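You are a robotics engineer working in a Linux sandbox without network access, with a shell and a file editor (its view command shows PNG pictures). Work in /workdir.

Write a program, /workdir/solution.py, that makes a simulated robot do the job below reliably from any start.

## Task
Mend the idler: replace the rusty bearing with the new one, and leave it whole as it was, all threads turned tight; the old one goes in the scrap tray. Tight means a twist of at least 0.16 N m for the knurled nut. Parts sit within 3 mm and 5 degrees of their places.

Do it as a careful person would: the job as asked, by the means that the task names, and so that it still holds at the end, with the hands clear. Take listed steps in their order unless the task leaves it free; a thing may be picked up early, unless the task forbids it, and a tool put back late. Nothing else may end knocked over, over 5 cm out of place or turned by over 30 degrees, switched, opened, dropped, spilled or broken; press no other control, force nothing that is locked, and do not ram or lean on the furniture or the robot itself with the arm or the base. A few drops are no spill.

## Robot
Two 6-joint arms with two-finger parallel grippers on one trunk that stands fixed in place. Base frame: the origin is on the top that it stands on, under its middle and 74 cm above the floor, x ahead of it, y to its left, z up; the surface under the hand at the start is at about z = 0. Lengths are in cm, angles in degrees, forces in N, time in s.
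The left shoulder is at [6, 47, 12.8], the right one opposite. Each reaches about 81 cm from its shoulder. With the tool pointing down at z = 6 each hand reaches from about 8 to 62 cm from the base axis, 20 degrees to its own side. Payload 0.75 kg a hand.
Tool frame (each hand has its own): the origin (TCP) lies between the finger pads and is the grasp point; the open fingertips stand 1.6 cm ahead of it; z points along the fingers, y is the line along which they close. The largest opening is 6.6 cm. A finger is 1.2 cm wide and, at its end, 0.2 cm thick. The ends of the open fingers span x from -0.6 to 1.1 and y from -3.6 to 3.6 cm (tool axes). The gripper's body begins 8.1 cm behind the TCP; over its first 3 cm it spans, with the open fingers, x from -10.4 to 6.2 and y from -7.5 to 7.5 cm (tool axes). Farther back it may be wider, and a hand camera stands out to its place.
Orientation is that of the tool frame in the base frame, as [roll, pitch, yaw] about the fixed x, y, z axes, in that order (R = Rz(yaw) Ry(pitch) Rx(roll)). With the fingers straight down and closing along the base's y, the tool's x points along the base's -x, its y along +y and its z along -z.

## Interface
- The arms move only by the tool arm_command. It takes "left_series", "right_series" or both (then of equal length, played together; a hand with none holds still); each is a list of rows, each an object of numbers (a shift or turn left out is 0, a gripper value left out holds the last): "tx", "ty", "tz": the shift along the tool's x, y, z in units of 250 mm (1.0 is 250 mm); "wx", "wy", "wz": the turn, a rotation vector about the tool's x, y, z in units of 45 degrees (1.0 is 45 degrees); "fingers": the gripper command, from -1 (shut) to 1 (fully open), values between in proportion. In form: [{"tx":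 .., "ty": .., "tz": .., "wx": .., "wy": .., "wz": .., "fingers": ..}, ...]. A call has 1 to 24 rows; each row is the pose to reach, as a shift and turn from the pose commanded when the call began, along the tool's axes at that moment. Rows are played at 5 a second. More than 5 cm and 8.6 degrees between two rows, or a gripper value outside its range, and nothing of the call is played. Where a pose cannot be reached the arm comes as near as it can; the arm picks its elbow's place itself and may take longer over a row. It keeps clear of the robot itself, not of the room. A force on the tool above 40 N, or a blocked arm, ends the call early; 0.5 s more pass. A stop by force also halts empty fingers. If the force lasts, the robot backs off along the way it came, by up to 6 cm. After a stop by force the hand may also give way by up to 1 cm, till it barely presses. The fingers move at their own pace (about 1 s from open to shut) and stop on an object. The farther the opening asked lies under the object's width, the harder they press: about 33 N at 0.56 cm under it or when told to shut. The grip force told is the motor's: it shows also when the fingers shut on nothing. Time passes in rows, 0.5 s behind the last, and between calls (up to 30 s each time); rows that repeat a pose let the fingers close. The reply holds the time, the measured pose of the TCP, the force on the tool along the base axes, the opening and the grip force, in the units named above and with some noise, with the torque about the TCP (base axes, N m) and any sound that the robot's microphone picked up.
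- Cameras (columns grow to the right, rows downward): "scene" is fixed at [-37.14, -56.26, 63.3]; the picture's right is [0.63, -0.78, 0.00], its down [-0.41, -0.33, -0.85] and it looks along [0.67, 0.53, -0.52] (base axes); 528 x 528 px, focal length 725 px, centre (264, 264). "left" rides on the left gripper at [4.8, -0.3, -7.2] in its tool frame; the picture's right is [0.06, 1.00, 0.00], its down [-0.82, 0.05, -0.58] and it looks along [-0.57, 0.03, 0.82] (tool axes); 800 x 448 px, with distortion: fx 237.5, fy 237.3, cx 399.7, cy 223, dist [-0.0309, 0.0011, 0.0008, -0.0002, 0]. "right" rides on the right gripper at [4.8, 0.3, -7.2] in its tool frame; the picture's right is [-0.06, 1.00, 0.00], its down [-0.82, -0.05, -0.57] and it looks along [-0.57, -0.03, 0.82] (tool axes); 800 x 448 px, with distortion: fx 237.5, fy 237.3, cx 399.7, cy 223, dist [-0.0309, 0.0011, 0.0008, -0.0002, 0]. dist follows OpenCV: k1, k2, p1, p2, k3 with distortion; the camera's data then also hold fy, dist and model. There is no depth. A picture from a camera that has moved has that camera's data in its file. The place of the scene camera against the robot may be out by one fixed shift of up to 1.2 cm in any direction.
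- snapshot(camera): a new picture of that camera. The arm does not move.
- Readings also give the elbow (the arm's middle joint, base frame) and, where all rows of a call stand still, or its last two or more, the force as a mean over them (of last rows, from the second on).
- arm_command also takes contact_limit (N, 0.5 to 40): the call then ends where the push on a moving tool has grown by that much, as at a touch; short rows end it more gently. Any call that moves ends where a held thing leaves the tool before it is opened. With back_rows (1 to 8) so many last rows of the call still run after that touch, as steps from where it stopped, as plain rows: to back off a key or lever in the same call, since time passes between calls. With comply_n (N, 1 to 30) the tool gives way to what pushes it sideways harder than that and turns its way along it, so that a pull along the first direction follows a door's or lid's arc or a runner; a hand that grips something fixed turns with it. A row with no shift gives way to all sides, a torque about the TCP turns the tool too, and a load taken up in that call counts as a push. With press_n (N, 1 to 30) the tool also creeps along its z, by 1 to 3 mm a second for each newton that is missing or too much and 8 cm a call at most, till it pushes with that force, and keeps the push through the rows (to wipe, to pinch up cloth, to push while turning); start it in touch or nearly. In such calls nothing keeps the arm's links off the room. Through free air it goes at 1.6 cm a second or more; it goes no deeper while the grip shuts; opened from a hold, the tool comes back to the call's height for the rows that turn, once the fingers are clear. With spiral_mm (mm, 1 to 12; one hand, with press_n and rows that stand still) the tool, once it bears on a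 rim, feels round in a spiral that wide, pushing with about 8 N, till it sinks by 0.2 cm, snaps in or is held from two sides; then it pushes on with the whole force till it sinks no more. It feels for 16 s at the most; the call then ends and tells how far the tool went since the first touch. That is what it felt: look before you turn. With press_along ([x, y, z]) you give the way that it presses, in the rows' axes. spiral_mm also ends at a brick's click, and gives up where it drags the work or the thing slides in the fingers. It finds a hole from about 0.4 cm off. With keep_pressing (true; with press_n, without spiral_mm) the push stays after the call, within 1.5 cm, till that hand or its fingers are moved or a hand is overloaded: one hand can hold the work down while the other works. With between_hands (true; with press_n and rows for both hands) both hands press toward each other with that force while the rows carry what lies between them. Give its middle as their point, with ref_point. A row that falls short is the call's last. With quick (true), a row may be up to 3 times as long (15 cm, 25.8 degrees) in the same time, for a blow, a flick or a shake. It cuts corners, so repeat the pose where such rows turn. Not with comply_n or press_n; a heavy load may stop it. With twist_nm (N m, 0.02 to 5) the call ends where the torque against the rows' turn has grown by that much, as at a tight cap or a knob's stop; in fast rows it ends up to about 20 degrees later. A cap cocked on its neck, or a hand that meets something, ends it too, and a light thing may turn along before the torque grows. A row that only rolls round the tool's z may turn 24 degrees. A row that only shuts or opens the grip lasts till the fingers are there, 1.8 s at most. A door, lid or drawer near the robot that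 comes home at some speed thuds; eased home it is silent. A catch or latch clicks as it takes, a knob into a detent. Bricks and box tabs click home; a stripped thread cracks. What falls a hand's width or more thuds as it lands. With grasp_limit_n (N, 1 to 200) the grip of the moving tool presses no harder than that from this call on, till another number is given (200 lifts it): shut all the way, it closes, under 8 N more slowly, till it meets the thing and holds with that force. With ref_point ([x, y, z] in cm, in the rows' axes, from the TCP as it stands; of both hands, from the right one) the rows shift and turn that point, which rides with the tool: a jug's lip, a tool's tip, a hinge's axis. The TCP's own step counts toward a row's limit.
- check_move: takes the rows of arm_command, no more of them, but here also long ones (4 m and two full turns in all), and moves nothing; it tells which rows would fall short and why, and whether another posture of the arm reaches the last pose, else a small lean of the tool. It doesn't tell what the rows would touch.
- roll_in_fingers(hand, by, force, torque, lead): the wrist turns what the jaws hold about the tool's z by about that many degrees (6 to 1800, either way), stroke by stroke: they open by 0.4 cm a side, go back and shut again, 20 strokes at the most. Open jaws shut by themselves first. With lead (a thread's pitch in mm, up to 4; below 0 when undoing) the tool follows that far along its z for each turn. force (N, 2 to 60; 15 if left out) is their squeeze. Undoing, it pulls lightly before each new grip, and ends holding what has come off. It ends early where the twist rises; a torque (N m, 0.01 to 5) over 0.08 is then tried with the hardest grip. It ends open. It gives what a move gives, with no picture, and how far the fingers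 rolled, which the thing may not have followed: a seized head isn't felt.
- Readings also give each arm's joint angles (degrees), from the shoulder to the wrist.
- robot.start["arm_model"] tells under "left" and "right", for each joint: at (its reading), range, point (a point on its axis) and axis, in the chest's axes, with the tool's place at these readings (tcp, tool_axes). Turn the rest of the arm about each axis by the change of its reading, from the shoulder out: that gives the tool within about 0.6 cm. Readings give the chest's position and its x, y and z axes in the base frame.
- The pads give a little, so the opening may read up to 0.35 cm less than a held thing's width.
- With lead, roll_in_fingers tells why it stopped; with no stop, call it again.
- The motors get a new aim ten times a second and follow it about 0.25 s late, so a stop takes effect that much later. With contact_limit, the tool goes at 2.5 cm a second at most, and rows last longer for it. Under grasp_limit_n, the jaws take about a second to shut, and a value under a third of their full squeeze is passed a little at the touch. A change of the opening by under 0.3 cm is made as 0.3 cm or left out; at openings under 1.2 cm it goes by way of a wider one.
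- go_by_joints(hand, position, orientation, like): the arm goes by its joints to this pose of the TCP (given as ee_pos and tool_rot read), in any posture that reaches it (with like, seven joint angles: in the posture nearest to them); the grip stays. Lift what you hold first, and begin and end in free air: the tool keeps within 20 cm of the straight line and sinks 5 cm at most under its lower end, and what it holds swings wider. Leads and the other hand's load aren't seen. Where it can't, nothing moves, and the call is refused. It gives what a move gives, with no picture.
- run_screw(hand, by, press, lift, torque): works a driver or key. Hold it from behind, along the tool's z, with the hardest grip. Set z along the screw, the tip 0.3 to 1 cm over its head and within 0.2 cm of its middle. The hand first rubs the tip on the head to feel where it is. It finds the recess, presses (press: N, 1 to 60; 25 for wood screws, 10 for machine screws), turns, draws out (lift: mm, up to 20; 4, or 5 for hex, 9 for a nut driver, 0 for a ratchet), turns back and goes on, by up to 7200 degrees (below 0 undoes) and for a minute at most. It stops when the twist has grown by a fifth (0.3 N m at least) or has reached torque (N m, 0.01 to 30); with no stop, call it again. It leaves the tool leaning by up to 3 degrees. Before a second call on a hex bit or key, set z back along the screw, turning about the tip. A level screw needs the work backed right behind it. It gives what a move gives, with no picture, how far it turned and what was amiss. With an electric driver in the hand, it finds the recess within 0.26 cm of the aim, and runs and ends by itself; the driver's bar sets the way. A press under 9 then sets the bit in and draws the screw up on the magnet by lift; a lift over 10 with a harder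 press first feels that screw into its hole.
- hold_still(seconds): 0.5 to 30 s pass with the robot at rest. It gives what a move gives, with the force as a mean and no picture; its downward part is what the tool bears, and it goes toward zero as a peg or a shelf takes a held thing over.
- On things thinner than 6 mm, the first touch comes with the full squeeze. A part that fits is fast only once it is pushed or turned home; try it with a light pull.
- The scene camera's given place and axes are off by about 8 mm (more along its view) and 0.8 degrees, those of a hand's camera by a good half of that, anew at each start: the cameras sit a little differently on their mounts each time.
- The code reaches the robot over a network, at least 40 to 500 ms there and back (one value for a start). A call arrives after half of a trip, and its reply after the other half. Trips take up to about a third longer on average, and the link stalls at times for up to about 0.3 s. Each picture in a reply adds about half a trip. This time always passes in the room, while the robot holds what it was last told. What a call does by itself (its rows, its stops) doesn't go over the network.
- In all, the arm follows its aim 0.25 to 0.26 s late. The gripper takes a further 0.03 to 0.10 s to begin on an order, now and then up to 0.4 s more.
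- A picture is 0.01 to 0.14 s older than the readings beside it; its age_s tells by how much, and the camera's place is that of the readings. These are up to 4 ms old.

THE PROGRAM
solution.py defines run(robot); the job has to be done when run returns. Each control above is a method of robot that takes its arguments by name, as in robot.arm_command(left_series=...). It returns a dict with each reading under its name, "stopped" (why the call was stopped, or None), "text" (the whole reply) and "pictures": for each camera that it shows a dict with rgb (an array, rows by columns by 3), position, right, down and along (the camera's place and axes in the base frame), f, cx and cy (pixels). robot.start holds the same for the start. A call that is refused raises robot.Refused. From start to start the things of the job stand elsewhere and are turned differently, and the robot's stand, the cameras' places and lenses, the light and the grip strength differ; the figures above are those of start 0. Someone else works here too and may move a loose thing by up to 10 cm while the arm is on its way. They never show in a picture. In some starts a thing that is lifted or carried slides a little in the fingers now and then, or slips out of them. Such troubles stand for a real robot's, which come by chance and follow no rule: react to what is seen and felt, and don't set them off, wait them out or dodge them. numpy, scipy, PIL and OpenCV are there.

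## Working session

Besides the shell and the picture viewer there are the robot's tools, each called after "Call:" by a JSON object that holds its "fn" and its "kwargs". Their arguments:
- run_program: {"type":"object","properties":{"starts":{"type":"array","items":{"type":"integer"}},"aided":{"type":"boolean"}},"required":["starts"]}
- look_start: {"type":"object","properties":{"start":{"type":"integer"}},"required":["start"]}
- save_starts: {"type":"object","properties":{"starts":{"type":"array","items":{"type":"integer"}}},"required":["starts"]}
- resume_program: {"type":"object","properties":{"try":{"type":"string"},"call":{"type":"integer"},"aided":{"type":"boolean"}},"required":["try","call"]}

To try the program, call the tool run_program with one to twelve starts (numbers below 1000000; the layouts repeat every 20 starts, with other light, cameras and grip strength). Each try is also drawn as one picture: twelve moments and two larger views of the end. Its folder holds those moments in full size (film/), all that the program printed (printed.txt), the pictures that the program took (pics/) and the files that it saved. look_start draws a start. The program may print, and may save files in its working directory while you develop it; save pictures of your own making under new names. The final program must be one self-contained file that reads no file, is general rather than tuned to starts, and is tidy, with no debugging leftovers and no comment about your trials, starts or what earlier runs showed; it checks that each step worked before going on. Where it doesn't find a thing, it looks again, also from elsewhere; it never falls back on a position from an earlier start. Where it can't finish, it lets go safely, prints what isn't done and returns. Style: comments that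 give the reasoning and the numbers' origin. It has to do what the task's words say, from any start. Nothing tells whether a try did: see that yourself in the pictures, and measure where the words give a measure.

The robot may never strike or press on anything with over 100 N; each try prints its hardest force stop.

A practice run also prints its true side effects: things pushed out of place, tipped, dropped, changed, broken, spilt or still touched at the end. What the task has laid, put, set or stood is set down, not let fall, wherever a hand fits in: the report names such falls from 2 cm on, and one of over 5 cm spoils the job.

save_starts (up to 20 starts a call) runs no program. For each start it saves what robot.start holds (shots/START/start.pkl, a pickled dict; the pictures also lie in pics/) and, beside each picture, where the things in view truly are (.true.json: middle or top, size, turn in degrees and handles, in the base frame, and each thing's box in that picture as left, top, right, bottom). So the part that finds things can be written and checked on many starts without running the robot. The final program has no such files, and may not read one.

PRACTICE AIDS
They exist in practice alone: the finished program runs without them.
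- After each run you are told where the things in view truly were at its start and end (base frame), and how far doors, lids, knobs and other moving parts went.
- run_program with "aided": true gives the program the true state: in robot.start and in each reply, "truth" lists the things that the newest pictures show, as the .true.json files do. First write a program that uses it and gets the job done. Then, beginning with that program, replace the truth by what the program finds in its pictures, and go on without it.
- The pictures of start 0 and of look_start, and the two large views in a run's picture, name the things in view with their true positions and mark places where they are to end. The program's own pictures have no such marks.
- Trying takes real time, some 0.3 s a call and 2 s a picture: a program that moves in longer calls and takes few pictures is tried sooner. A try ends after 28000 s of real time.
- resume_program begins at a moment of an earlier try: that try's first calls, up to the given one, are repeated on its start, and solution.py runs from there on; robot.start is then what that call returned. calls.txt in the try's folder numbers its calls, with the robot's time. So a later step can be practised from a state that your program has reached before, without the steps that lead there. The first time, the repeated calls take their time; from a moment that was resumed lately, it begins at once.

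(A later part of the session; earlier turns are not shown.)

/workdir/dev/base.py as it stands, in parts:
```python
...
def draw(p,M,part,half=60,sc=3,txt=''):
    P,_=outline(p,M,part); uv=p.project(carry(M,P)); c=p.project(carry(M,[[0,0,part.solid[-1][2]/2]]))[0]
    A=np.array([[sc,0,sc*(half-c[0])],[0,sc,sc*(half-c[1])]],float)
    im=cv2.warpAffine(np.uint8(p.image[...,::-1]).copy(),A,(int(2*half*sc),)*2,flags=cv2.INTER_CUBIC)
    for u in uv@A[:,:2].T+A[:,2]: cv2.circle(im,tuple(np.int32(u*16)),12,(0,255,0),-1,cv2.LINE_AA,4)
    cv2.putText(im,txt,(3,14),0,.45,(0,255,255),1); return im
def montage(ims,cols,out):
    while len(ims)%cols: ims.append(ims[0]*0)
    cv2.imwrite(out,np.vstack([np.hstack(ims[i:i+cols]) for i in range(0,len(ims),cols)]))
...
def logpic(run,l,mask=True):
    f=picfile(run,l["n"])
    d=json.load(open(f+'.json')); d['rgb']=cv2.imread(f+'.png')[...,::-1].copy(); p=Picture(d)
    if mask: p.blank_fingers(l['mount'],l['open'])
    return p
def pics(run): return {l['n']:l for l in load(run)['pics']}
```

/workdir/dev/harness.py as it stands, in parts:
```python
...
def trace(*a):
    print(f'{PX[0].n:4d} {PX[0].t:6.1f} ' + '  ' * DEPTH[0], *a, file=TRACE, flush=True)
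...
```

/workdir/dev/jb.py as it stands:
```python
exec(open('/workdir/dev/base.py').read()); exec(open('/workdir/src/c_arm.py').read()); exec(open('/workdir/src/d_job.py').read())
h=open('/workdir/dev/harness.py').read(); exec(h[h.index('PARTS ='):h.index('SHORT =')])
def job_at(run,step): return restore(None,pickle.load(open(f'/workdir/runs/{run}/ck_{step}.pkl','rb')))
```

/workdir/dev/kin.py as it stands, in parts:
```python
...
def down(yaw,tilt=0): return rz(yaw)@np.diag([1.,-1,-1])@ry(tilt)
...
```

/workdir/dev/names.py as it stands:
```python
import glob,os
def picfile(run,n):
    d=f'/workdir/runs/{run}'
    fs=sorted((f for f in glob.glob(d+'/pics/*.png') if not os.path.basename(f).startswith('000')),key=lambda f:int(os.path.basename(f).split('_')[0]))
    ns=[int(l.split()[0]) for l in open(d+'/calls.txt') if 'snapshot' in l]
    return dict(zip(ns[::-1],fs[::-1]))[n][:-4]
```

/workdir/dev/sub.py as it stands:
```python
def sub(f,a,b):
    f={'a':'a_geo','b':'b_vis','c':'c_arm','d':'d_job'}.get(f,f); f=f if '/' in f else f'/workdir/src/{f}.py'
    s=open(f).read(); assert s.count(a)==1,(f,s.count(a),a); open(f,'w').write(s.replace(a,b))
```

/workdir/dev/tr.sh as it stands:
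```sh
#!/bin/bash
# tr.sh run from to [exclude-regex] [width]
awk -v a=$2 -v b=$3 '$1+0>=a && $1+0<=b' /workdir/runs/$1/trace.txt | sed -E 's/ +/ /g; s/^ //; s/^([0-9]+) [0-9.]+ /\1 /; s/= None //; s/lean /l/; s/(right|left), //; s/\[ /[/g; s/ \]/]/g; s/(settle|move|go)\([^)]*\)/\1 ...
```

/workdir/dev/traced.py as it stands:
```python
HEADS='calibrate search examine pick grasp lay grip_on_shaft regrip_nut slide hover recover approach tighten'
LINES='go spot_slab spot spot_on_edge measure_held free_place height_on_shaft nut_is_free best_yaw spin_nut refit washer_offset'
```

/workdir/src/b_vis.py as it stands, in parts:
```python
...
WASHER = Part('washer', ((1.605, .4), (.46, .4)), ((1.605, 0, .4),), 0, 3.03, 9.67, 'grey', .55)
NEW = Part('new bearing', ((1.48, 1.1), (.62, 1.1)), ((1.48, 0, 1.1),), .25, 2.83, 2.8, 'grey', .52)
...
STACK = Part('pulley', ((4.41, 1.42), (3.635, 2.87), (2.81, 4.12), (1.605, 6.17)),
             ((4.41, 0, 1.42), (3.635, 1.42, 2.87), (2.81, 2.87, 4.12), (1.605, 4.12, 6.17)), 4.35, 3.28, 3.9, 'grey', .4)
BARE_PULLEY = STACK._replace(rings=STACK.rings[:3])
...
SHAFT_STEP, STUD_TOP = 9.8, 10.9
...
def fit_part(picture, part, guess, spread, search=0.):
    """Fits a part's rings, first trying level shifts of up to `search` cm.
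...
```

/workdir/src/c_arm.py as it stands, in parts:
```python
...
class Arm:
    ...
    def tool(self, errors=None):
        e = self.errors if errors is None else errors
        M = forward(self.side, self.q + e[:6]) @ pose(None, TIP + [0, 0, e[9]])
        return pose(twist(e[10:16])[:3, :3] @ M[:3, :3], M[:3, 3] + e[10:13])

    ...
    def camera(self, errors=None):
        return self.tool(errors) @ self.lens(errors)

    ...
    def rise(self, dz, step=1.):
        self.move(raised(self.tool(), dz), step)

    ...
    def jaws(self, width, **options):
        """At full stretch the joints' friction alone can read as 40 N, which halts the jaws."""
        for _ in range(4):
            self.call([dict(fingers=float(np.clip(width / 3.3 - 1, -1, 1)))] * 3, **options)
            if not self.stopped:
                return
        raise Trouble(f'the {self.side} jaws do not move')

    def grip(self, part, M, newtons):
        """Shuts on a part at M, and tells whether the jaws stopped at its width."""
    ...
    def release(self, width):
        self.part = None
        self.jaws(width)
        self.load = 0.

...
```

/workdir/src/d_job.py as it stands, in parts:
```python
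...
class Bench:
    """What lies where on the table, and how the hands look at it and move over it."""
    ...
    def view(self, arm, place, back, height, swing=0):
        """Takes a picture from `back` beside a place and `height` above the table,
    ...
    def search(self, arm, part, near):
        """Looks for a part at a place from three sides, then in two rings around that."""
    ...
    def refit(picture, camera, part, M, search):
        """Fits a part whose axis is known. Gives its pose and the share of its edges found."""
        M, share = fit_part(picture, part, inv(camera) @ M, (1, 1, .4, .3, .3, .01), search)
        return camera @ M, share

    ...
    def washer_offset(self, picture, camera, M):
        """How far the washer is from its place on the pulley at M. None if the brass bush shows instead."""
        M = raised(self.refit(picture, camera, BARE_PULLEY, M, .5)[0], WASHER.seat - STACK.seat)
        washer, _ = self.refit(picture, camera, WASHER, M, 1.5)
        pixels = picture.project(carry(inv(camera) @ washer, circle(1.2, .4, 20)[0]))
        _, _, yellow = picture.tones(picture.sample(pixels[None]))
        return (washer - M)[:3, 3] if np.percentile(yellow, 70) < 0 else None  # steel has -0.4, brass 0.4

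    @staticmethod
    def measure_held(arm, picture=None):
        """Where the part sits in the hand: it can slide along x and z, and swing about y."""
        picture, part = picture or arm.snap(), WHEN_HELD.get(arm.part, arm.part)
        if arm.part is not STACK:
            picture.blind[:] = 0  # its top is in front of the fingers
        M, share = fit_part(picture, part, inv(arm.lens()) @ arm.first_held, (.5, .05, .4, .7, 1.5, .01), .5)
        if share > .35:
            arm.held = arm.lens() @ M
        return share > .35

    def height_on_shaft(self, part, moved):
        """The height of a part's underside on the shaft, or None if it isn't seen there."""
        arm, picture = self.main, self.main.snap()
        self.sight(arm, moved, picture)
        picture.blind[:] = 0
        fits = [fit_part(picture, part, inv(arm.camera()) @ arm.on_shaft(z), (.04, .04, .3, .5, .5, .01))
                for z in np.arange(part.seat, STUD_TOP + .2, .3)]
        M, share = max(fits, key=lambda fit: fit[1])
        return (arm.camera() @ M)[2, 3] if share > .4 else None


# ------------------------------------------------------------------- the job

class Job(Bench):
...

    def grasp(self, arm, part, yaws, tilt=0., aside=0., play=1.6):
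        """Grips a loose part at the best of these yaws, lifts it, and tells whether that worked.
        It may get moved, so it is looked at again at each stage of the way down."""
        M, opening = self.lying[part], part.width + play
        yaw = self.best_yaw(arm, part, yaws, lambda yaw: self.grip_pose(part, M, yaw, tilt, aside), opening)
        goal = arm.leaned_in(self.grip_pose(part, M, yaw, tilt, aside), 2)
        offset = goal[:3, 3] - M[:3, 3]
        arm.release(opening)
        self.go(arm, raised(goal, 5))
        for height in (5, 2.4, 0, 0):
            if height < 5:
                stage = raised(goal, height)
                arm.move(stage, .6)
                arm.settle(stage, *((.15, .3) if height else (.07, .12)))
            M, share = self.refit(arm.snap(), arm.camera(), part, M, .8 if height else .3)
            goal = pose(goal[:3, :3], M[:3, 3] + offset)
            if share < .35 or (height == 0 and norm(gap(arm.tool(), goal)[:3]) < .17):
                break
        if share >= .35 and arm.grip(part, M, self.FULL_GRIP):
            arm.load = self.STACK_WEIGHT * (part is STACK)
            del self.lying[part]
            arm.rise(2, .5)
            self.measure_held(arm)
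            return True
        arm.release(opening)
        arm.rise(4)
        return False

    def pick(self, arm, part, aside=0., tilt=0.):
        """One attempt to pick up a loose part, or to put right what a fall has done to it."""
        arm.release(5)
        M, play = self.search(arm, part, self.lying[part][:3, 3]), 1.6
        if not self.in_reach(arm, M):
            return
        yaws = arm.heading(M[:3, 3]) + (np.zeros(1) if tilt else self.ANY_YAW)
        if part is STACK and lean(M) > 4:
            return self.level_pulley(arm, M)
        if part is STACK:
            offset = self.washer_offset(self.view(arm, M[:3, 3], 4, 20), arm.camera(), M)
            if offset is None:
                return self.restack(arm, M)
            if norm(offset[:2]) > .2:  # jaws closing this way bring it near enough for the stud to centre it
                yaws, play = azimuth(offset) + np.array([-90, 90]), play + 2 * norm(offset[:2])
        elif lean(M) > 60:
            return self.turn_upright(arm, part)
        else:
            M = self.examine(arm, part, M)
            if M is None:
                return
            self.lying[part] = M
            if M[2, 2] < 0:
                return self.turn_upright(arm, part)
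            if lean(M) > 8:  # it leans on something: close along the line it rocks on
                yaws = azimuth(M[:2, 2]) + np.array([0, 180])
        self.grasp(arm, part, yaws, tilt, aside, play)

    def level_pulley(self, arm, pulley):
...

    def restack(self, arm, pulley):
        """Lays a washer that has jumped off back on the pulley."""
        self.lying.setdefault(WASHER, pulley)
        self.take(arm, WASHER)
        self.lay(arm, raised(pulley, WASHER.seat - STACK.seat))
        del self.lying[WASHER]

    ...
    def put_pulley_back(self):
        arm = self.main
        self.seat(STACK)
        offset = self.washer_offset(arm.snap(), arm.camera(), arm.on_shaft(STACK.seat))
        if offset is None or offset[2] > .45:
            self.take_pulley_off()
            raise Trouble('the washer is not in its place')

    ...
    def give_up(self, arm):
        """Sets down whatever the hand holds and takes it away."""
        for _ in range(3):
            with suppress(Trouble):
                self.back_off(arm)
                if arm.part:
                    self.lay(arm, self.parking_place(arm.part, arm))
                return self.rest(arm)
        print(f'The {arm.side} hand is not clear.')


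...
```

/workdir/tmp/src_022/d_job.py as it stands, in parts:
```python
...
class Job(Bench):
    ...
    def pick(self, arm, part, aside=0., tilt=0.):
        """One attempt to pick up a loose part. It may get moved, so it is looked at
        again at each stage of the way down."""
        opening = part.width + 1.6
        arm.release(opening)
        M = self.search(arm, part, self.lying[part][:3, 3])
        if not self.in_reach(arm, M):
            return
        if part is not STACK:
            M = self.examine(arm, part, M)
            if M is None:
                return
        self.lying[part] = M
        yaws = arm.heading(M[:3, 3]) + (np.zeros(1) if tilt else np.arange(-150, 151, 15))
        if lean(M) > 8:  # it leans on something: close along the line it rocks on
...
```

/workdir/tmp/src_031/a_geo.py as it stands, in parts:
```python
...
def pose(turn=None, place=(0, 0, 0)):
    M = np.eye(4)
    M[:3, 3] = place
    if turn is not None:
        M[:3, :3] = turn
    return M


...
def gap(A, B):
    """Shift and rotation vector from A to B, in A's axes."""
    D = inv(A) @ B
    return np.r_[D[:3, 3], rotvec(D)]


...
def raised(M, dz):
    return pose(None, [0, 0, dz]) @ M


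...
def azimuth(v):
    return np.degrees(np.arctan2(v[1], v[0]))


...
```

```bash
cd /workdir && grep -E "TRUE end washer" runs/038_start124/trace.txt | tail -8 | cut -c1-100; cat > dev/t51.py <<'E'
exec(open('/workdir/dev/base.py').read())
import os,re
ims=[]
for run in sorted(os.listdir('runs')):
    if not any(run.startswith(a) for a in sys.argv[1:]): continue
    try: P=pics(run)
    except Exception: continue
    out=[]
    for line in open(f'runs/{run}/trace.txt'):
        m=re.match(r'\s*(\d+).*height_on_shaft\((pulley|new bearing)',line)
        if m:
            part=STACK if m[2]=='pulley' else NEW
            l=P[int(m[1])]; p=logpic(run,l,False); nxt=P.get(int(m[1])+1,l)
            r=[]
            for pt,masked in ((part,0),(part,1),(BARE_PULLEY,1)) if part is STACK else ((part,0),):
                p=logpic(run,l,masked)
                fits=[fit_part(p,pt,inv(nxt['cam'])@pose(None,nxt['B'][:3,3]+[0,0,z]),(.04,.04,.3,.5,.5,.01)) for z in np.arange(part.seat,STUD_TOP+.2,.3)]
                M,s=max(fits,key=lambda f:f[1]); z=(nxt['cam']@M)[2,3]
                o=max(f[1] for f in fits if abs((nxt['cam']@f[0])[2,3]-part.seat)>.45)
                r.append(f'z{z:.2f} s{s:.2f} o{o:.2f}')
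                if run=='038_start124' and part is STACK and not masked: ims.append(draw(p,M,part,90,2,f'{m[1]} {s:.2f}'))
            out.append(f'{m[2][:3]} '+', '.join(r))
    print(run,' | '.join(out))
if ims: montage(ims,4,'tmp/a.png')
E
python3 dev/t51.py 038 031 030
```

```text
 541  956.1          TRUE end washer [21.8, 5.2, 12.9] 0 0
 543  958.5          TRUE end washer [21.7, 5.2, 11.4] 0 0
 545  960.8          TRUE end washer [21.8, 5.2, 10.7] 38 0
 626 1070.3          TRUE end washer [22.0, 5.1, 9.9] 0 0
 666 1143.1              TRUE end washer [22.0, 5.2, 9.9] 0 0
 675 1163.0              TRUE end washer [22.2, 5.3, 9.9] 0 0
 707 1230.6              TRUE end washer [22.6, 5.7, 9.9] 0 0
 720 1257.5              TRUE end washer [22.6, 5.8, 9.9] 0 0
030_start100 new z3.06 s0.54 o0.40 | pul z3.89 s0.60 o0.22, z3.89 s0.60 o0.22, z3.90 s0.54 o0.22
030_start101 new z2.89 s0.62 o0.19 | pul z3.88 s0.56 o0.21, z3.88 s0.56 o0.21, z3.90 s0.48 o0.20
030_start105 
030_start107 new z2.78 s0.65 o0.30 | pul z3.85 s0.60 o0.24, z3.85 s0.60 o0.24, z3.87 s0.58 o0.23
030_start110 pul z3.83 s0.65 o0.27, z3.83 s0.65 o0.27, z3.84 s0.61 o0.21
030_start112 new z2.88 s0.61 o0.29 | pul z3.84 s0.58 o0.20, z3.84 s0.58 o0.21, z3.86 s0.54 o0.22
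030_start114 new z3.10 s0.52 o0.45 | new z3.10 s0.50 o0.39
030_start116 new z2.97 s0.52 o0.36 | pul z3.86 s0.58 o0.21, z3.86 s0.58 o0.21, z3.87 s0.52 o0.24
030_start117 new z2.78 s0.60 o0.37 | pul z3.84 s0.55 o0.24, z3.84 s0.55 o0.25, z3.87 s0.49 o0.23
030_start118 new z2.94 s0.61 o0.26 | pul z3.87 s0.53 o0.18, z3.87 s0.53 o0.18, z3.86 s0.46 o0.17
030_start119 new z2.96 s0.56 o0.22 | pul z3.88 s0.57 o0.18, z3.88 s0.57 o0.16, z3.90 s0.52 o0.25
030_start123 new z3.05 s0.51 o0.46 | pul z4.02 s0.64 o0.23, z4.02 s0.64 o0.21, z4.05 s0.60 o0.23
031_start105 new z2.89 s0.58 o0.28 | pul z3.87 s0.65 o0.21, z3.87 s0.65 o0.21, z3.88 s0.65 o0.25
031_start110 new z2.89 s0.54 o0.36 | pul z3.85 s0.57 o0.15, z3.85 s0.57 o0.15, z3.89 s0.54 o0.18
031_start114 new z3.14 s0.58 o0.28 | pul z3.85 s0.50 o0.15, z3.85 s0.50 o0.16, z3.92 s0.50 o0.21
031_start118 new z3.04 s0.59 o0.23 | pul z3.92 s0.54 o0.14, z3.92 s0.54 o0.15, z3.90 s0.50 o0.17
031_start122 new z3.11 s0.54 o0.31 | pul z3.85 s0.53 o0.22, z3.85 s0.53 o0.22, z3.84 s0.47 o0.21
031_start123 pul z7.42 s0.10 o0.10, z7.00 s0.10 o0.10, z7.02 s0.11 o0.11 | new z2.72 s0.55 o0.40 | pul z3.78 s0.56 o0.16, z3.78 s0.56 o0.28, z3.84 s0.60 o0.20
031_start125 new z2.90 s0.59 o0.35 | pul z3.88 s0.68 o0.25, z3.88 s0.68 o0.25, z3.89 s0.66 o0.29
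031_start126 new z2.89 s0.59 o0.29 | pul z3.83 s0.62 o0.21, z3.83 s0.62 o0.21, z3.85 s0.57 o0.22
031_start128 new z2.92 s0.59 o0.30 | pul z3.89 s0.58 o0.24, z3.89 s0.58 o0.16, z3.88 s0.56 o0.18
031_start129 new z2.86 s0.56 o0.33 | pul z3.84 s0.63 o0.19, z3.84 s0.63 o0.19, z3.87 s0.61 o0.25
031_start131 new z2.81 s0.54 o0.33 | pul z3.84 s0.54 o0.16, z3.84 s0.54 o0.16, z3.86 s0.51 o0.21
031_start135 new z3.01 s0.58 o0.25 | pul z3.85 s0.53 o0.14, z3.85 s0.53 o0.15, z3.93 s0.53 o0.17
038_start120 new z2.88 s0.53 o0.40 | pul z3.86 s0.64 o0.26, z3.86 s0.64 o0.26, z3.86 s0.58 o0.26
038_start121 new z2.78 s0.51 o0.36 | pul z3.86 s0.58 o0.18, z3.86 s0.58 o0.18, z3.85 s0.54 o0.24
038_start124 pul z7.21 s0.12 o0.12, z3.58 s0.11 o0.10, z10.00 s0.10 o0.10 | pul z5.99 s0.10 o0.10, z5.98 s0.09 o0.09, z5.99 s0.11 o0.11 | new z2.88 s0.68 o0.24 | pul z3.93 s0.39 o0.21, z3.93 s0.39 o0.21, z3.93 s0.43 o0.24 | pul z3.95 s0.35 o0.19, z3.95 s0.35 o0.19, z3.94 s0.40 o0.21 | pul z3.94 s0.38 o0.21, z3.94 s0.38 o0.21, z3.94 s0.44 o0.23 | pul z3.90 s0.53 o0.21, z3.90 s0.53 o0.16, z3.93 s0.45 o0.19
038_start127 new z2.72 s0.59 o0.38 | pul z3.82 s0.65 o0.19, z3.82 s0.65 o0.19, z3.81 s0.64 o0.19
038_start130 new z2.89 s0.59 o0.25 | pul z3.88 s0.54 o0.21, z3.88 s0.54 o0.21, z3.90 s0.53 o0.20
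038_start132 new z2.90 s0.60 o0.31 | pul z3.88 s0.52 o0.17, z3.88 s0.52 o0.17, z3.89 s0.52 o0.17
038_start133 new z2.79 s0.57 o0.25
038_start134 new z3.01 s0.55 o0.33 | pul z3.87 s0.58 o0.24, z3.86 s0.58 o0.26, z3.89 s0.54 o0.22
038_start136 new z3.21 s0.28 o0.27 | new z2.93 s0.55 o0.28 | pul z3.85 s0.58 o0.23, z3.85 s0.58 o0.24, z3.86 s0.53 o0.22
038_start137 new z2.75 s0.55 o0.40 | pul z3.81 s0.54 o0.18, z3.81 s0.54 o0.18, z3.84 s0.55 o0.21
038_start145 new z2.78 s0.59 o0.26 | pul z3.88 s0.70 o0.27, z3.88 s0.70 o0.27, z3.87 s0.69 o0.32
038_start165 new z2.80 s0.55 o0.37 | pul z3.81 s0.63 o0.22, z3.81 s0.63 o0.22, z3.87 s0.64 o0.28
```

View /workdir/tmp/a.png

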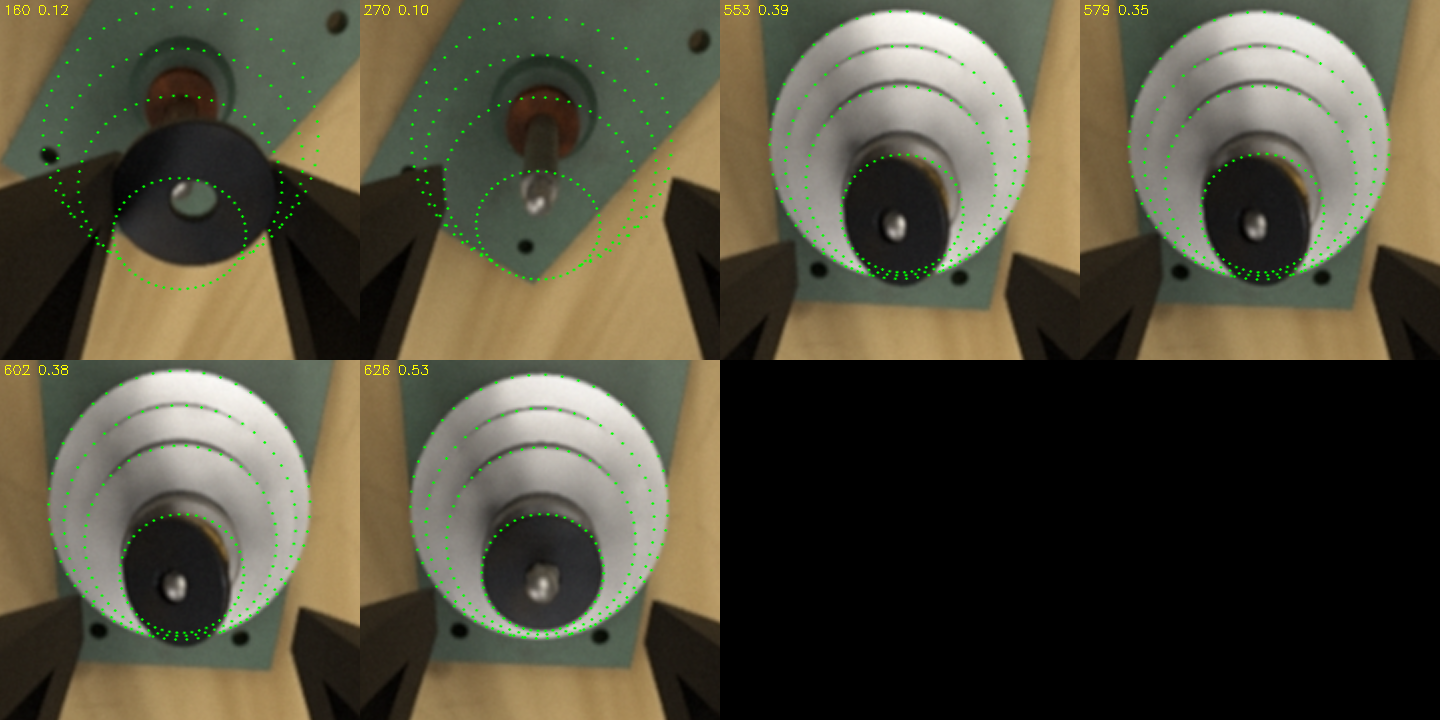

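```bash
cd /workdir && dev/tr.sh 038_start124 150 320 "sighted|refit" 170 | grep -v " \. tip" | grep -vE "settle|move| go |bush" | head -90; dev/tr.sh 038_start124 478 505 "sighted|refit" 170 | grep -E "washer|grip"; echo; grep -h "washer_offset" runs/03*/trace.txt | sed -E 's/.*= (\[[^]]*\]|None).*/\1/' | tr -s ' ' | tr '\n' ' '
```

```text
151 TRUE step pulley [22.4, 5.1, 14.2] 1 0
151 TRUE end washer [22.4, 5.0, 17.6] 1 0
153 TRUE step pulley [22.4, 5.0, 14.4] 1 0
153 TRUE end washer [22.4, 5.0, 17.8] 1 0
155 TRUE step pulley [22.5, 5.0, 14.6] 0 0
155 TRUE end washer [22.5, 4.9, 18.1] 0 0
155 < slide = 12.06 tip [0.46 -0.15 16.52] l0.7 q5 33 open 3.21 Mz -0.07 part [0.51 -0.18 12.06]/0.8 
155 free_place(5, [2]) = [7. 12. 0.]/0.0 
155 free_place(7.41, [1], [7. 12. 0.]/0.0) = [38. 15. 0.]/0.0 
156 TROUBLE the pulley slipped out of the left hand
159 TRUE step pulley [40.3, 15.8, 2.5] 0 0
159 TRUE end washer [21.6, 7.0, 14.8] 1 0
159 TRUE rusty bearing [22.0, 5.2, 3.4] 0 0
160 height_on_shaft(pulley, 0.20) tip [-0.45 1.82 13.97] l0.1 q5 -1 open 2.96 Mz 0.02 part [-0.43 1.77 15.28]/0.3 
162 TRUE end washer [38.2, 17.2, 15.9] 1 0
162 spot() 
164 TRUE end washer [37.2, 15.9, 11.7] 1 0
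164 spot() 
166 TRUE end washer [39.5, 17.4, 11.9] 1 0
166 spot() 
169 TRUE end washer [45.4, 14.2, 16.1] 5 0
169 spot() 
171 TRUE end washer [43.5, 27.7, 15.6] 1 0
171 spot() = [39.68 14.91 -0.22]/0.5 
171 < search = [39.68 14.91 -0.22]/0.5 tip [21.79 22.06 14.76] l0.1 q5 -1 open 2.96 Mz 0.05 part [21.84 22.04 16.07]/0.5 
173 < recover tip [21.79 22.06 14.76] l0.1 q5 -1 open 2.96 Mz 0.05 part [21.84 22.04 16.07]/0.5 
173 free_place(5, [2]) = [7. 12. 0.]/0.0 
176 TRUE end washer [7.5, 12.5, 3.2] 0 0
176 measure_held(left) = True tip [-14.45 7.62 2.57] l0.9 q5 -16 open 2.96 Mz 0.02 part [-14.5 7.74 3.28]/0.1 held [0.12 -0.01 -0.71]/0.8
184 lower([7.05 11.88 -1.5]/0.8) = True tip [-14.24 7.19 0.08] l1.1 q5 -16 open 2.96 Mz 0.13 part [-14.29 7.31 0.79]/0.4 
188 TRUE end washer [7.7, 12.1, 0.2] 0 0
188 < lay tip [-14.24 7.09 3.59] l1.4 q5 -16 open 4.05 Mz -0.05 
191 spot() = [39.77 14.89 0.03]/2.0 
191 < search = [39.77 14.89 0.03]/2.0 tip [17.64 11.9 14.9] l0.4 q5 -0 open 4.96 Mz -0.02 
193 washer_offset(pic, [36.85 17.51 19.63]/35.1, [39.77 14.89 0.03]/2.0) tip [19.03 10.35 10.56] l0.2 q5 -1 open 4.96 Mz 0.01 
196 spot() = [7.14 11.63 -0.12]/4.2 
196 < search = [7.14 11.63 -0.12]/4.2 tip [-14.1 8.81 14.8] l0.2 q5 -1 open 4.96 Mz 0.02 
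201 < examine = [6.99 11.64 -0.03]/0.1 tip [-14.67 8.22 4.85] l10.6 q5 -58 open 4.96 Mz -0.04 
229 grip(washer, [6.96 11.63 -0.14]/0.2, 200) = True tip [-14.31 7.14 0.09] l0.5 q5 -105 open 3.09 Mz 0.02 part [-14.33 7.13 -0.14]/0.2 
231 TRUE end washer [7.7, 11.9, 2.1] 0 0
231 measure_held(left) = True tip [-14.26 6.99 2.01] l0.6 q5 -105 open 3.09 Mz -0.04 part [-14.2 7.01 1.69]/0.9 held [-0.06 0. 0.33]/1.2
231 < grasp = True tip [-14.26 6.99 2.01] l0.6 q5 -105 open 3.09 Mz -0.04 part [-14.2 7.01 1.69]/0.9 
231 < pick tip [-14.26 6.99 2.01] l0.6 q5 -105 open 3.09 Mz -0.04 part [-14.2 7.01 1.69]/0.9 
234 TRUE end washer [40.4, 16.2, 8.6] 1 0
234 measure_held(left) = True tip [18.53 10.58 8.45] l1.3 q5 -1 open 3.09 Mz 0.04 part [18.57 10.56 8.14]/0.5 held [-0.05 0.01 0.31]/0.7
243 lower([39.73 14.91 4.61]/0.7) = True tip [18.53 10.29 5.79] l0.4 q5 -1 open 3.09 Mz 0.06 part [18.58 10.26 5.48]/0.4 
247 TRUE end washer [40.5, 15.8, 6.0] 0 0
247 < lay tip [18.61 10.14 9.25] l0.5 q5 -2 open 4.07 Mz -0.06 
247 < pick tip [18.61 10.14 9.25] l0.5 q5 -2 open 4.07 Mz -0.06 
250 spot() = [39.78 14.79 -0.14]/0.6 
250 < search = [39.78 14.79 -0.14]/0.6 tip [17.55 11.95 14.8] l0.1 q5 -1 open 4.98 Mz -0.01 
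252 washer_offset(pic, [36.9 17.52 20.2]/35.1, [39.78 14.79 -0.14]/0.6) = [0.1 -0.03 -0.16] tip [19.03 10.31 11.13] l0.2 q5 -0 open 4.98 Mz 0.08 
261 grip(pulley, [39.71 14.76 -0.13]/0.6, 200) = True tip [18.47 10.37 4.08] l0.3 q5 -1 open 3.21 Mz 0.02 part [18.52 10.34 -0.13]/0.5 
263 TRUE step pulley [40.3, 15.9, 4.3] 0 0
263 TRUE end washer [40.5, 15.9, 7.8] 1 0
263 measure_held(left) = True tip [18.42 10.33 5.89] l0.5 q5 -1 open 3.21 Mz -0.08 part [18.45 10.34 1.7]/0.5 held [-0.05 0.01 4.19]/0.1
263 < grasp = True tip [18.42 10.33 5.89] l0.5 q5 -1 open 3.21 Mz -0.08 part [18.45 10.34 1.7]/0.5 
263 < pick tip [18.42 10.33 5.89] l0.5 q5 -1 open 3.21 Mz -0.08 part [18.45 10.34 1.7]/0.5 
263 free_place(5, [2]) = [7. 12. 0.]/0.0 
263 free_place(7.41, [1], [7. 12. 0.]/0.0) = [38. 15. 0.]/0.0 
264 TROUBLE the pulley slipped out of the left hand
264 STOPPED stopped in row 4 (left hand): the held thing left the tool; the commanded pose is now the measured one F [6.4, -6.4, 3.3]
269 TRUE step pulley [38.7, 16.0, 2.5] 0 0
269 TRUE end washer [38.6, 15.7, 6.0] 0 0
270 height_on_shaft(pulley, 0.20) tip [-0.31 1.81 13.83] l0.7 q5 -1 open 4.68 Mz -0.02 
272 spot() = [38.22 15.04 0.05]/3.2 
272 < search = [38.22 15.04 0.05]/3.2 tip [16. 11.86 14.78] l0.6 q5 -1 open 4.68 Mz -0.06 
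274 < recover tip [16. 11.86 14.78] l0.6 q5 -1 open 4.68 Mz -0.06 
277 spot() = [38.24 15.05 0.06]/3.2 
277 < search = [38.24 15.05 0.06]/3.2 tip [16.19 11.98 14.73] l0.5 q5 -1 open 5.00 Mz 0.00 
279 washer_offset(pic, [35.37 17.86 20.11]/35.3, [38.24 15.05 0.06]/3.2) = [-0.22 -0.34 -0.39] tip [17.5 10.54 11.06] l0.0 q5 -1 open 5.00 Mz 0.00 
286 < grasp = False tip [16.67 10.2 10.67] l0.1 q5 -13 open 5.69 Mz 0.02 
286 < pick tip [16.67 10.2 10.67] l0.1 q5 -13 open 5.69 Mz 0.02 
289 spot() = [38.2 15.06 0.01]/3.2 
289 < search = [38.2 15.06 0.01]/3.2 tip [16.15 11.89 14.9] l0.3 q5 -0 open 5.00 Mz 0.05 
291 washer_offset(pic, [35.29 17.9 20.07]/35.4, [38.2 15.06 0.01]/3.2) = [-0.2 -0.33 -0.3] tip [17.48 10.62 11.02] l0.3 q5 -1 open 5.00 Mz -0.03 
299 grip(pulley, [38.13 15. -0.12]/3.6, 200) = True tip [16.83 10.31 4.2] l0.2 q5 -16 open 3.36 Mz 0.05 part [16.8 10.34 -0.12]/0.3 
301 TRUE step pulley [38.6, 15.8, 4.3] 0 0
301 TRUE end washer [38.5, 15.6, 7.8] 0 0
301 measure_held(left) = True tip [16.81 10.21 6.01] l0.1 q5 -16 open 3.36 Mz -0.01 part [16.78 10.27 1.69]/0.3 held [0.04 0.03 4.32]/0.2
301 < grasp = True tip [16.81 10.21 6.01] l0.1 q5 -16 open 3.36 Mz -0.01 part [16.78 10.27 1.69]/0.3 
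301 < pick tip [16.81 10.21 6.01] l0.1 q5 -16 open 3.36 Mz -0.01 part [16.78 10.27 1.69]/0.3 
301 free_place(5, [2]) = [7. 12. 0.]/0.0 
301 free_place(7.41, [1], [7. 12. 0.]/0.0) = [38. 15. 0.]/0.0 
303 TRUE step pulley [38.7, 16.2, 5.0] 0 0
303 TRUE end washer [38.6, 16.0, 8.4] 0 0
303 measure_held(left) = True tip [16.88 10.56 6.64] l0.2 q5 -1 open 3.36 Mz 0.00 part [16.89 10.6 2.32]/0.5 held [0.04 0.03 4.32]/0.4
312 lower([38.03 14.97 2.82]/0.4) = True tip [16.8 10.46 4.22] l0.3 q5 -1 open 3.36 Mz 0.05 part [16.78 10.49 -0.1]/0.2 
316 TRUE step pulley [38.6, 16.1, 2.5] 0 0
316 TRUE end washer [38.5, 15.9, 6.0] 0 0
483 washer_offset(pic, [35.32 17.88 19.92]/35.1, [38.1 15.14 0.06]/2.6) = [-0.19 -0.25 -0.26] tip [17.45 10.63 10.85] l0.2 q5 -1 open 4.98 Mz 0.01 
495 washer_offset(pic, [35.31 18.04 20.07]/35.6, [38.09 15.11 0.02]/2.6) = [-0.2 -0.23 -0.2] tip [17.48 10.73 11.03] l0.4 q5 -0 open 4.98 Mz 0.10 
503 grip(pulley, [38.02 15.07 -0.04]/2.9, 200) = True tip [16.47 10.61 4.37] l0.1 q5 -5 open 3.36 Mz -0.01 part [16.66 10.44 -0.04]/0.1 
505 TRUE end washer [38.3, 15.8, 7.7] 0 0

[ 0.05 0. -0.16] [ 0.05 -0.01 -0.07] [ 0.02 -0.05 -0.26] [-0.01 -0. -0.06] [ 0.02 0.05 -0.06] [-0. 0.02 -0.07] [-0. 0.02 -0.1 ] [0.01 0.06 0.05]  offset = self.washer_offset(self.view(arm, M[:3, 3], 4, 20), arm.camera(), M) [-0. 0. -0.12] [ 0.01 -0.01 -0.07] [-0.01 0.04 -0.08] [-0.02 0.05 0. ] [-0.02 -0.07 -0.09] [-0.05 -0.06 0.07] [ 0.01 -0.01 -0.15] [-0.01 0.06 0.02] [0. 0.03 0. ] [0. 0.03 0. ] [-0.01 0.01 -0.14] [-0. -0.02 -0.06] [-0.01 0.01 -0.04] [-0.01 0.1 0.1 ] [ 0.05 -0.04 -0.28] [-0.04 0.02 -0.13] [-0.02 0.05 -0.1 ] [-0.03 0.03 0.03] [-0.02 -0.04 -0.03] [ 0.02 0.01 -0.03] [-1.02 0.2 -0.03] [-0.22 -0.18 0.05] [-0.01 0.14 0.1 ] [ 0.02 -0. -0.01] [ 0.03 0.01 -0.04] [-0.01 -0.05 -0.17] [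 0.06 0.05 -0.11] [ 0.03 0.01 -0.14] [-0.03 0.03 -0. ] [0. 0.01 0.01] [ 0.01 0.02 -0.03] [-0.06 0.06 0.02] [-0.02 0.08 0.07] [-0. 0.03 -0.13] [-0.02 0.04 -0.05] [-0.01 0.02 -0.07] [ 0.04 0.02 -0.03] [-0.04 -0.01 -0.06] [-0.05 0.04 0.05] None [ 0.1 -0.03 -0.16] [-0.22 -0.34 -0.39] [-0.2 -0.33 -0.3 ] [-0.19 -0.25 -0.26] [-0.2 -0.23 -0.2 ] [-0.01 0. -0.08] [-0. -0.03 -0.03] [-0.01 -0.04 -0.06] [-0. -0.01 -0.06] [-0.07 0.01 -0.07] [-0.06 0.03 -0.1 ] [-0.05 -0.01 -0. ] [-0.01 0.01 -0.1 ] [-0. 0.04 -0.05] [-0.01 0.05 0.05] [-0.04 0. -0.1 ] [ 0.05 0.06 -0.11] [-0.01 0.05 0.01] [-0.03 0.09 0.05] [-0.01 0. 0.03] [ 0.03 -0.02 -0.02] [-0.03 0.05 -0.07] [-0.03 0.04 -0.01] 
```

```bash
cd /workdir && python3 - <<'E'
exec(open('/workdir/dev/jb.py').read())
run='038_start124'; P=pics(run)
for n in 553,579,602,626,627:
    l=P[n]; p=logpic(run,l); M=pose(None,l['B'][:3,3]+[0,0,STACK.seat])
    print(n,Bench.washer_offset(Bench,p,l['cam'],M))
    M2=raised(Bench.refit(p,l['cam'],BARE_PULLEY,M,.5)[0],WASHER.seat-STACK.seat)
    print('   ',Bench.refit(p,l['cam'],WASHER,M2,1.5)[1])
for t in P[505]['truth']: print(t)
import os,re
for run in sorted(os.listdir('runs')):
    if run[:3] in('038','031','030'):
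        try: P=pics(run)
        except: continue
        o=[]
        for line in open(f'runs/{run}/trace.txt'):
            m=re.match(r'\s*(\d+).*washer_offset\(pic, .*?\]/\S+ \[(.*?)\]',line)
            if m:
                l=P[int(m[1])]; p=logpic(run,l); M=pose(None,[float(x) for x in m[2].split()])
                M2=raised(Bench.refit(p,l['cam'],BARE_PULLEY,M,.5)[0],WASHER.seat-STACK.seat)
                W,s=Bench.refit(p,l['cam'],WASHER,M2,1.5); o.append(f'{s:.2f}/{norm((W-M2)[:2,3]):.2f}')
        print(run,*o)
E
```

```text
553 [-0.31 -0.44 -0.22]
    0.1912243554829695
579 [-0.31 -0.39 -0.14]
    0.1838087705953971
602 [-0.29 -0.4  -0.14]
    0.22986614074177067
626 [-0.01  0.   -0.08]
    0.6839489274396992
627 [-0.01  0.   -0.08]
    0.6912033837730457
{'name': 'idler bracket', 'centre': [22.0, 5.2, 5.5], 'size': [16.0, 10.4, 10.9], 'yaw': -102.0, 'tilt': 0, 'foot_top_z': [0.0, 10.9]}
{'name': 'new bearing', 'centre': [21.9, 5.2, 3.4], 'size': [3.0, 2.9, 1.1], 'yaw': 78.0, 'tilt': 0, 'foot_top_z': [2.8, 3.9]}
{'name': 'step pulley', 'centre': [38.5, 16.0, 4.3], 'size': [8.8, 8.4, 5.0], 'yaw': -56.0, 'tilt': 0, 'foot_top_z': [1.8, 6.8]}
{'name': 'flanged bush', 'centre': [38.5, 16.0, 6.3], 'size': [2.6, 2.5, 2.6], 'yaw': -56.0, 'tilt': 0, 'foot_top_z': [5.0, 7.6]}
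{'name': 'end washer', 'centre': [38.3, 15.8, 7.7], 'size': [3.2, 3.0, 0.3], 'yaw': -146.0, 'tilt': 0, 'foot_top_z': [7.6, 7.9]}
{'name': 'knurled nut', 'centre': [17.4, 21.6, 0.8], 'size': [2.7, 2.6, 1.5], 'yaw': -100.0, 'tilt': 0, 'foot_top_z': [0.0, 1.5]}
{'name': 'rusty bearing', 'centre': [41.9, -18.8, 1.0], 'size': [3.0, 2.9, 1.1], 'yaw': -152.0, 'tilt': 0, 'foot_top_z': [0.4, 1.5]}
{'name': 'scrap', 'top': [41.9, -18.9, 0.4], 'size': [11.4, 8.4], 'yaw': -61.0}
{'name': 'pulley leaflet', 'centre': [57.7, 8.7, 13.3], 'size': [42.0, 19.3, 26.5], 'yaw': -86.0, 'tilt': 0, 'foot_top_z': [0.0, 26.5]}
{'name': 'spares board', 'centre': [36.6, 34.6, 0.8], 'size': [14.0, 10.0, 1.5], 'yaw': -70.0, 'tilt': 0, 'foot_top_z': [0.0, 1.5]}
{'name': 'scrap tray', 'centre': [41.9, -18.9, 1.3], 'size': [12.0, 9.0, 2.6], 'yaw': -61.0, 'tilt': 0, 'foot_top_z': [0.0, 2.6]}
030_start100 0.79/0.05 0.57/0.05
030_start101 0.78/0.05 0.70/0.02
030_start105
030_start107 0.78/0.04 0.65/0.02
030_start110
030_start112 0.80/0.02 0.68/0.06
030_start114
030_start116 0.83/0.00 0.59/0.02
030_start117 0.84/0.04 0.72/0.05
030_start118 0.79/0.07 0.57/0.08
030_start119 0.82/0.01 0.65/0.06
030_start123 0.86/0.02 0.76/0.03
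031_start105 0.78/0.01 0.60/0.02
031_start110 0.85/0.01 0.61/0.10
031_start114 0.74/0.07 0.59/0.05
031_start118 0.84/0.06 0.50/0.04
031_start122 0.90/0.04 0.62/0.03
031_start123 0.71/1.04 0.84/0.22 0.75/0.14
031_start125 0.81/0.02 0.59/0.03
031_start126 0.76/0.05 0.66/0.08
031_start128 0.86/0.03 0.63/0.04
031_start129 0.88/0.01 0.65/0.03
031_start131 0.84/0.08 0.77/0.08
031_start135 0.86/0.02 0.67/0.05
038_start120 0.82/0.02 0.65/0.04
038_start121 0.82/0.04 0.68/0.07
038_start124 0.50/0.34 0.79/0.10 0.78/0.34 0.80/0.34 0.79/0.28 0.80/0.28 0.69/0.01
038_start127 0.80/0.03 0.64/0.04
038_start130 0.88/0.01 0.66/0.07
038_start132 0.80/0.06 0.54/0.06
038_start133 0.78/0.01
038_start134 0.85/0.03 0.66/0.05
038_start136 0.81/0.03 0.62/0.07
038_start137 0.82/0.05 0.70/0.09
038_start145 0.85/0.01 0.61/0.03
038_start165 0.79/0.05 0.65/0.06
```

```bash
cd /workdir && cp -r src tmp/src_038b && python3 - <<'E'
exec(open('/workdir/dev/sub.py').read())
sub('d','''    def grasp(self, arm, part, yaws, tilt=0., aside=0., play=1.6):
        """Grips a loose part at the best of these yaws, lifts it, and tells whether that worked.
        It may get moved, so it is looked at again at each stage of the way down."""
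        M, opening = self.lying[part], part.width + play
''','''    def close_in(self, arm, part, M, yaws, tilt=0., aside=0.):
        """Brings the open jaws round a loose part at the best of these yaws. It may get moved, so it
        is looked at again at each stage of the way down. Gives its pose, or None if it has gone."""
        opening = part.width + 1.6
''')
sub('d','''            if share < .35 or (height == 0 and norm(gap(arm.tool(), goal)[:3]) < .17):
                break
        if share >= .35 and arm.grip(part, M, self.FULL_GRIP):
''','''            if share < .35:
                return None
            if height == 0 and norm(gap(arm.tool(), goal)[:3]) < .17:
                break
        return M

    def grasp(self, arm, part, yaws, tilt=0., aside=0.):
        """Grips a loose part, lifts it, and tells whether that worked."""
        M = self.close_in(arm, part, self.lying[part], yaws, tilt, aside)
        if M is not None and arm.grip(part, M, self.FULL_GRIP):
''')
sub('d','''        arm.release(opening)
        arm.rise(4)
        return False
''','''        arm.release(part.width + 1.6)
        arm.rise(4)
        return False
''')
sub('d','''        M, play = self.search(arm, part, self.lying[part][:3, 3]), 1.6
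''','''        M = self.search(arm, part, self.lying[part][:3, 3])
''')
sub('d','''            offset = self.washer_offset(self.view(arm, M[:3, 3], 4, 20), arm.camera(), M)
            if offset is None:
                return self.restack(arm, M)
            if norm(offset[:2]) > .2:  # jaws closing this way bring it near enough for the stud to centre it
                yaws, play = azimuth(offset) + np.array([-90, 90]), play + 2 * norm(offset[:2])
''','''            for _ in range(3):
                offset = self.washer_offset(self.view(arm, M[:3, 3], 4, 20), arm.camera(), M)
                if offset is None:
                    return self.restack(arm, M)
                if norm(offset[:2]) < .15:  # from about 0.25 on it would hang on the stud's tip
                    break
                self.centre_washer(arm, M, offset)
''')
sub('d','''        self.grasp(arm, part, yaws, tilt, aside, play)
''','''        self.grasp(arm, part, yaws, tilt, aside)
''')
sub('d','''    def restack(self''','''    def centre_washer(self, arm, pulley, offset):
        """Shuts the jaws on a washer that has slid aside, with the hand on the pulley's axis."""
        top = BARE_PULLEY._replace(grip=WASHER.seat - STACK.seat - .2, width=WASHER.width + 2 * norm(offset[:2]))
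        if self.close_in(arm, top, pulley, azimuth(offset) + np.array([-90, 90])) is not None:
            arm.jaws(WASHER.width - .2)
        arm.release(5)
        arm.rise(3)

    def restack(self''')
sub('d','''        """How far the washer is from its place on the pulley at M. None if the brass bush shows instead."""''',
'''        """How far the washer is from its place on the pulley at M. None if it
        doesn't lie level there, or if the brass bush shows instead."""''')
sub('d','''        washer, _ = self.refit(picture, camera, WASHER, M, 1.5)''','''        washer, share = self.refit(picture, camera, WASHER, M, 1.5)''')
sub('d','''        return (washer - M)[:3, 3] if np.percentile(yellow, 70) < 0 else None  # steel has -0.4, brass 0.4
''','''        steel = np.percentile(yellow, 70) < 0  # steel has -0.4, brass 0.4
        return (washer - M)[:3, 3] if steel and share > .35 else None
''')
sub('d','''        if offset is None or offset[2] > .45:''','''        if offset is None or norm(offset[:2]) > .3 or offset[2] > .45:''')
sub('d','''        picture.blind[:] = 0
        fits = [''','''        picture.blind[:] = 0
        part = BARE_PULLEY if part is STACK else part
        fits = [''')
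sub('d','''if share > .4 else None


# ---''','''if share > min(.4, part.share - .1) else None


# ---''')
E
sed -i "s/^HEADS='calibrate/HEADS='centre_washer calibrate/" dev/traced.py; cat dev/harness.py; ls dev/exp*
```

```text
# ======================= DEV HARNESS =======================
import pickle, traceback, sys, functools
np.set_printoptions(precision=2, suppress=True, linewidth=220)
class Proxy:
    def __init__(s, robot, n=0):
        s.r, s.n, s.start, s.Refused, s.truth, s.t = robot, n, robot.start, robot.Refused, {}, 0
        s.note(robot.start)
    def note(s, r):
        s.t = r.get('t', s.t); s.last = r
        for t in r.get('truth') or []:
            if 'centre' in t: s.truth[t['name']] = dict(t, n=s.n)
    def __getattr__(s, k):
        f = getattr(s.r, k)
        def g(**kw):
            try: r = f(**kw)
            except s.Refused as e: trace('REFUSED', e); print('[refused]', end=' '); raise
            s.n += 1; s.note(r); return r
        return g
TRACE = open('trace.txt', 'w'); LOG = []; CALLS = []; DEPTH = [0]; PX = [None]; JOB = [None]
def trace(*a):
    print(f'{PX[0].n:4d} {PX[0].t:6.1f} ' + '  ' * DEPTH[0], *a, file=TRACE, flush=True)
def brief(v):
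    if isinstance(v, Arm): return v.side
    if isinstance(v, Part): return v.name
    if isinstance(v, Picture): return 'pic'
    if isinstance(v, np.ndarray): return f'{v[:3,3]}/{lean(v):.1f}' if v.shape == (4, 4) else str(v)
    if isinstance(v, (float, np.floating)): return f'{v:.2f}'
    if isinstance(v, tuple) and len(v) < 4: return '(' + ','.join(map(brief, v)) + ')'
    if isinstance(v, (list, type({}.values()))): return f'[{len(v)}]'
    return str(v)[:60]
def tipof(a):
    B = a.bracket()[:3, 3] if a.anchor is not None else 0
    return f'tip {a.tool()[:3,3]-B} lean {lean(a.tool()):.1f} q5 {a.q[5]:.0f} open {a.opening:.2f} Mz {a.twist:.2f}' + (f' part {(a.tool()@a.held)[:3,3]-B}/{lean(a.tool()@a.held):.1f}' if a.part and a.held is not None else '') + (f' STOP {a.stopped}' if a.stopped else '')
def traced(cls, name, head=False):
    import inspect
    static = isinstance(inspect.getattr_static(cls, name), staticmethod); f = getattr(cls, name)
    def g(*a, **k):
        arm = next((x for x in a if isinstance(x, Arm)), None)
        if arm is None and not static and name not in ('spot', 'spot_on_edge', 'free_place'): arm = a[0].main
        args = ', '.join([brief(x) for x in a[0 if static else 1:]] + [f'{n}={brief(v)}' for n, v in k.items()])
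        if name in ('refit', 'spot', 'spot_slab'): args = ''
        if head: trace(f'> {name}({args})')
        DEPTH[0] += 1
        try: r = f(*a, **k)
        finally: DEPTH[0] -= 1
        if name != 'refit' or sys._getframe(1).f_code.co_name in ('grasp', 'lay'):
            trace(f'< {name}' if head else f'{name}({args})', '=', brief(r), tipof(arm) if arm else '', f'held {brief(arm.held)}' if name == 'measure_held' else '')
        return r
    setattr(cls, name, staticmethod(g) if static else g)
for n in 'settle lower roll grip release move'.split(): traced(Arm, n)
for n in HEADS.split(): traced(Job, n, True)
for n in LINES.split(): traced(Job, n)
_snap, _call, _sight = Arm.snap, Arm.call, Arm.sight
SEEN = {}
def snap(self):
    p = _snap(self); P = PX[0]
    LOG.append(dict(n=P.n, side=self.side, cam=self.camera(), tool=self.tool(), B=None if self.anchor is None else self.bracket(), open=self.opening, mount=self.mount, lens=self.lens(), held=self.held, part=self.part and self.part.name, truth=P.last.get('truth'), fn=sys._getframe(1).f_code.co_name + '/' + sys._getframe(2).f_code.co_name))
    for k, t in P.truth.items():
        if t['n'] == P.n and 'leaflet' not in k:
            v = (t['centre'], t['tilt'], t['yaw'] if 'brack' in k or 'nut' in k else 0)
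            if SEEN.get(k) != v: SEEN[k] = v; trace('      TRUE', k, *v)
    return p
def call(self, rows, **kw):
    try: _call(self, rows, **kw)
    finally:
        r = PX[0].last; h = self.side
        CALLS.append(dict(n=PX[0].n, side=h, q=self.q, qc=self.command, way=self.way.copy(), F=r.get(h + '_mean force', r[h + '_force']), M=r[h + '_wrist_torque'], load=self.load, part=self.part and self.part.name))
        if self.stopped: trace('STOPPED', self.stopped, 'F', r[h + '_force'])
        for l in r['text'].split('\n'):
            if any(w in l.lower() for w in ('sound', 'thud', 'click', 'crack', 'heard')): trace('SOUND', l[:150])
        if VERBOSE and self.part: trace('   .', tipof(self), 'F', np.array(r.get(h + '_mean force', r[h + '_force'])))
def sight(self, *a, **k):
    b = inv(self.bracket()) @ self.tool(); r = _sight(self, *a, **k); d = (inv(self.bracket()) @ self.tool())[:3, 3] - b[:3, 3]
    trace('sighted', r, 'shift', d)
    if LOG: LOG[-1].update(cam=self.camera(), tool=self.tool(), B=self.bracket(), mount=self.mount, lens=self.lens())
    return r
_play = Arm.play
def play(self, poses, free=True):
    top = max(M[2, 3] for M in poses)
    if any(norm(gap(M, self.home)) < .01 for M in poses[1:-1]): trace('DETOUR')
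    elif top > 26 and top > max(poses[0][2, 3], poses[-1][2, 3]) + 2: trace('HIGHWAY')
    return _play(self, poses, free)
Arm.snap, Arm.call, Arm.sight, Arm.play = snap, call, sight, play
PARTS = {p.name: p for p in (NUT, STACK, OLD, NEW)}
def enc(v):
    return ('part', v.name) if isinstance(v, Part) else ('arm', v.side) if isinstance(v, Arm) else ('list', [enc(x) for x in v]) if isinstance(v, list) else ('dict', [(enc(k), enc(x)) for k, x in v.items()]) if isinstance(v, dict) else ('raw', v)
def dump(job):
    return dict(n=PX[0].n, job={k: enc(v) for k, v in job.__dict__.items()}, arms={a.side: {k: enc(v) for k, v in a.__dict__.items() if k != 'robot'} for a in job.arms})
def restore(robot, S):
    job = Job.__new__(Job); arms = {h: Arm.__new__(Arm) for h in S['arms']}
    dec = lambda e: PARTS[e[1]] if e[0] == 'part' else arms[e[1]] if e[0] == 'arm' else [dec(x) for x in e[1]] if e[0] == 'list' else {dec(k): dec(x) for k, x in e[1]} if e[0] == 'dict' else e[1]
    for h, a in arms.items(): a.__dict__.update({k: dec(v) for k, v in S['arms'][h].items()}, robot=robot, home=pose(pointing_down(180), [35, .8 * SHOULDER[h][1], 28]))
    job.__dict__.update({k: dec(v) for k, v in S['job'].items()})
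    return job
SHORT = 'survey nutoff stackoff scrap newon stackon nuton rest'.split()
_ti = Trouble.__init__
def ti(self, *a):
    _ti(self, *a); trace('TROUBLE', *a); print(f'[{PX[0].n}: {a[0]}]', end=' ')
Trouble.__init__ = ti
def run(robot):
    import time; t0 = time.time()
    S = pickle.load(open(f'{RESUME[0]}/ck_{RESUME[1]}.pkl', 'rb')) if RESUME else None
    P = PX[0] = Proxy(robot, S['n'] if S else 0)
    job = JOB[0] = restore(P, S) if S else Job(P)
    steps = list(zip(SHORT, [f for _, f in job.steps()]))
    if S: steps = steps[SHORT.index(RESUME[1]):]
    try:
        for name, step in steps:
            pickle.dump(dump(job), open(f'ck_{name}.pkl', 'wb'))
            trace('=====', name); print(f'{name}@{P.n}', end=' ')
            job.persist(step)
            if name == UNTIL: break
        print('DONE', P.n, P.t, job.main.side, f'wall {time.time() - t0:.0f} cpu {time.process_time():.0f}')
    except Exception as e:
        trace(traceback.format_exc()); print('FAILED', P.n, repr(e))
    pickle.dump(dict(pics=LOG, calls=CALLS), open('log.pkl', 'wb'))
dev/exp1.py
dev/exp10.py
dev/exp11.py
dev/exp12.py
dev/exp13.py
dev/exp14.py
dev/exp15.py
dev/exp16.py
dev/exp2.py
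dev/exp3.py
dev/exp4.py
dev/exp5.py
dev/exp6.py
dev/exp7.py
dev/exp8.py
dev/exp9.py
```

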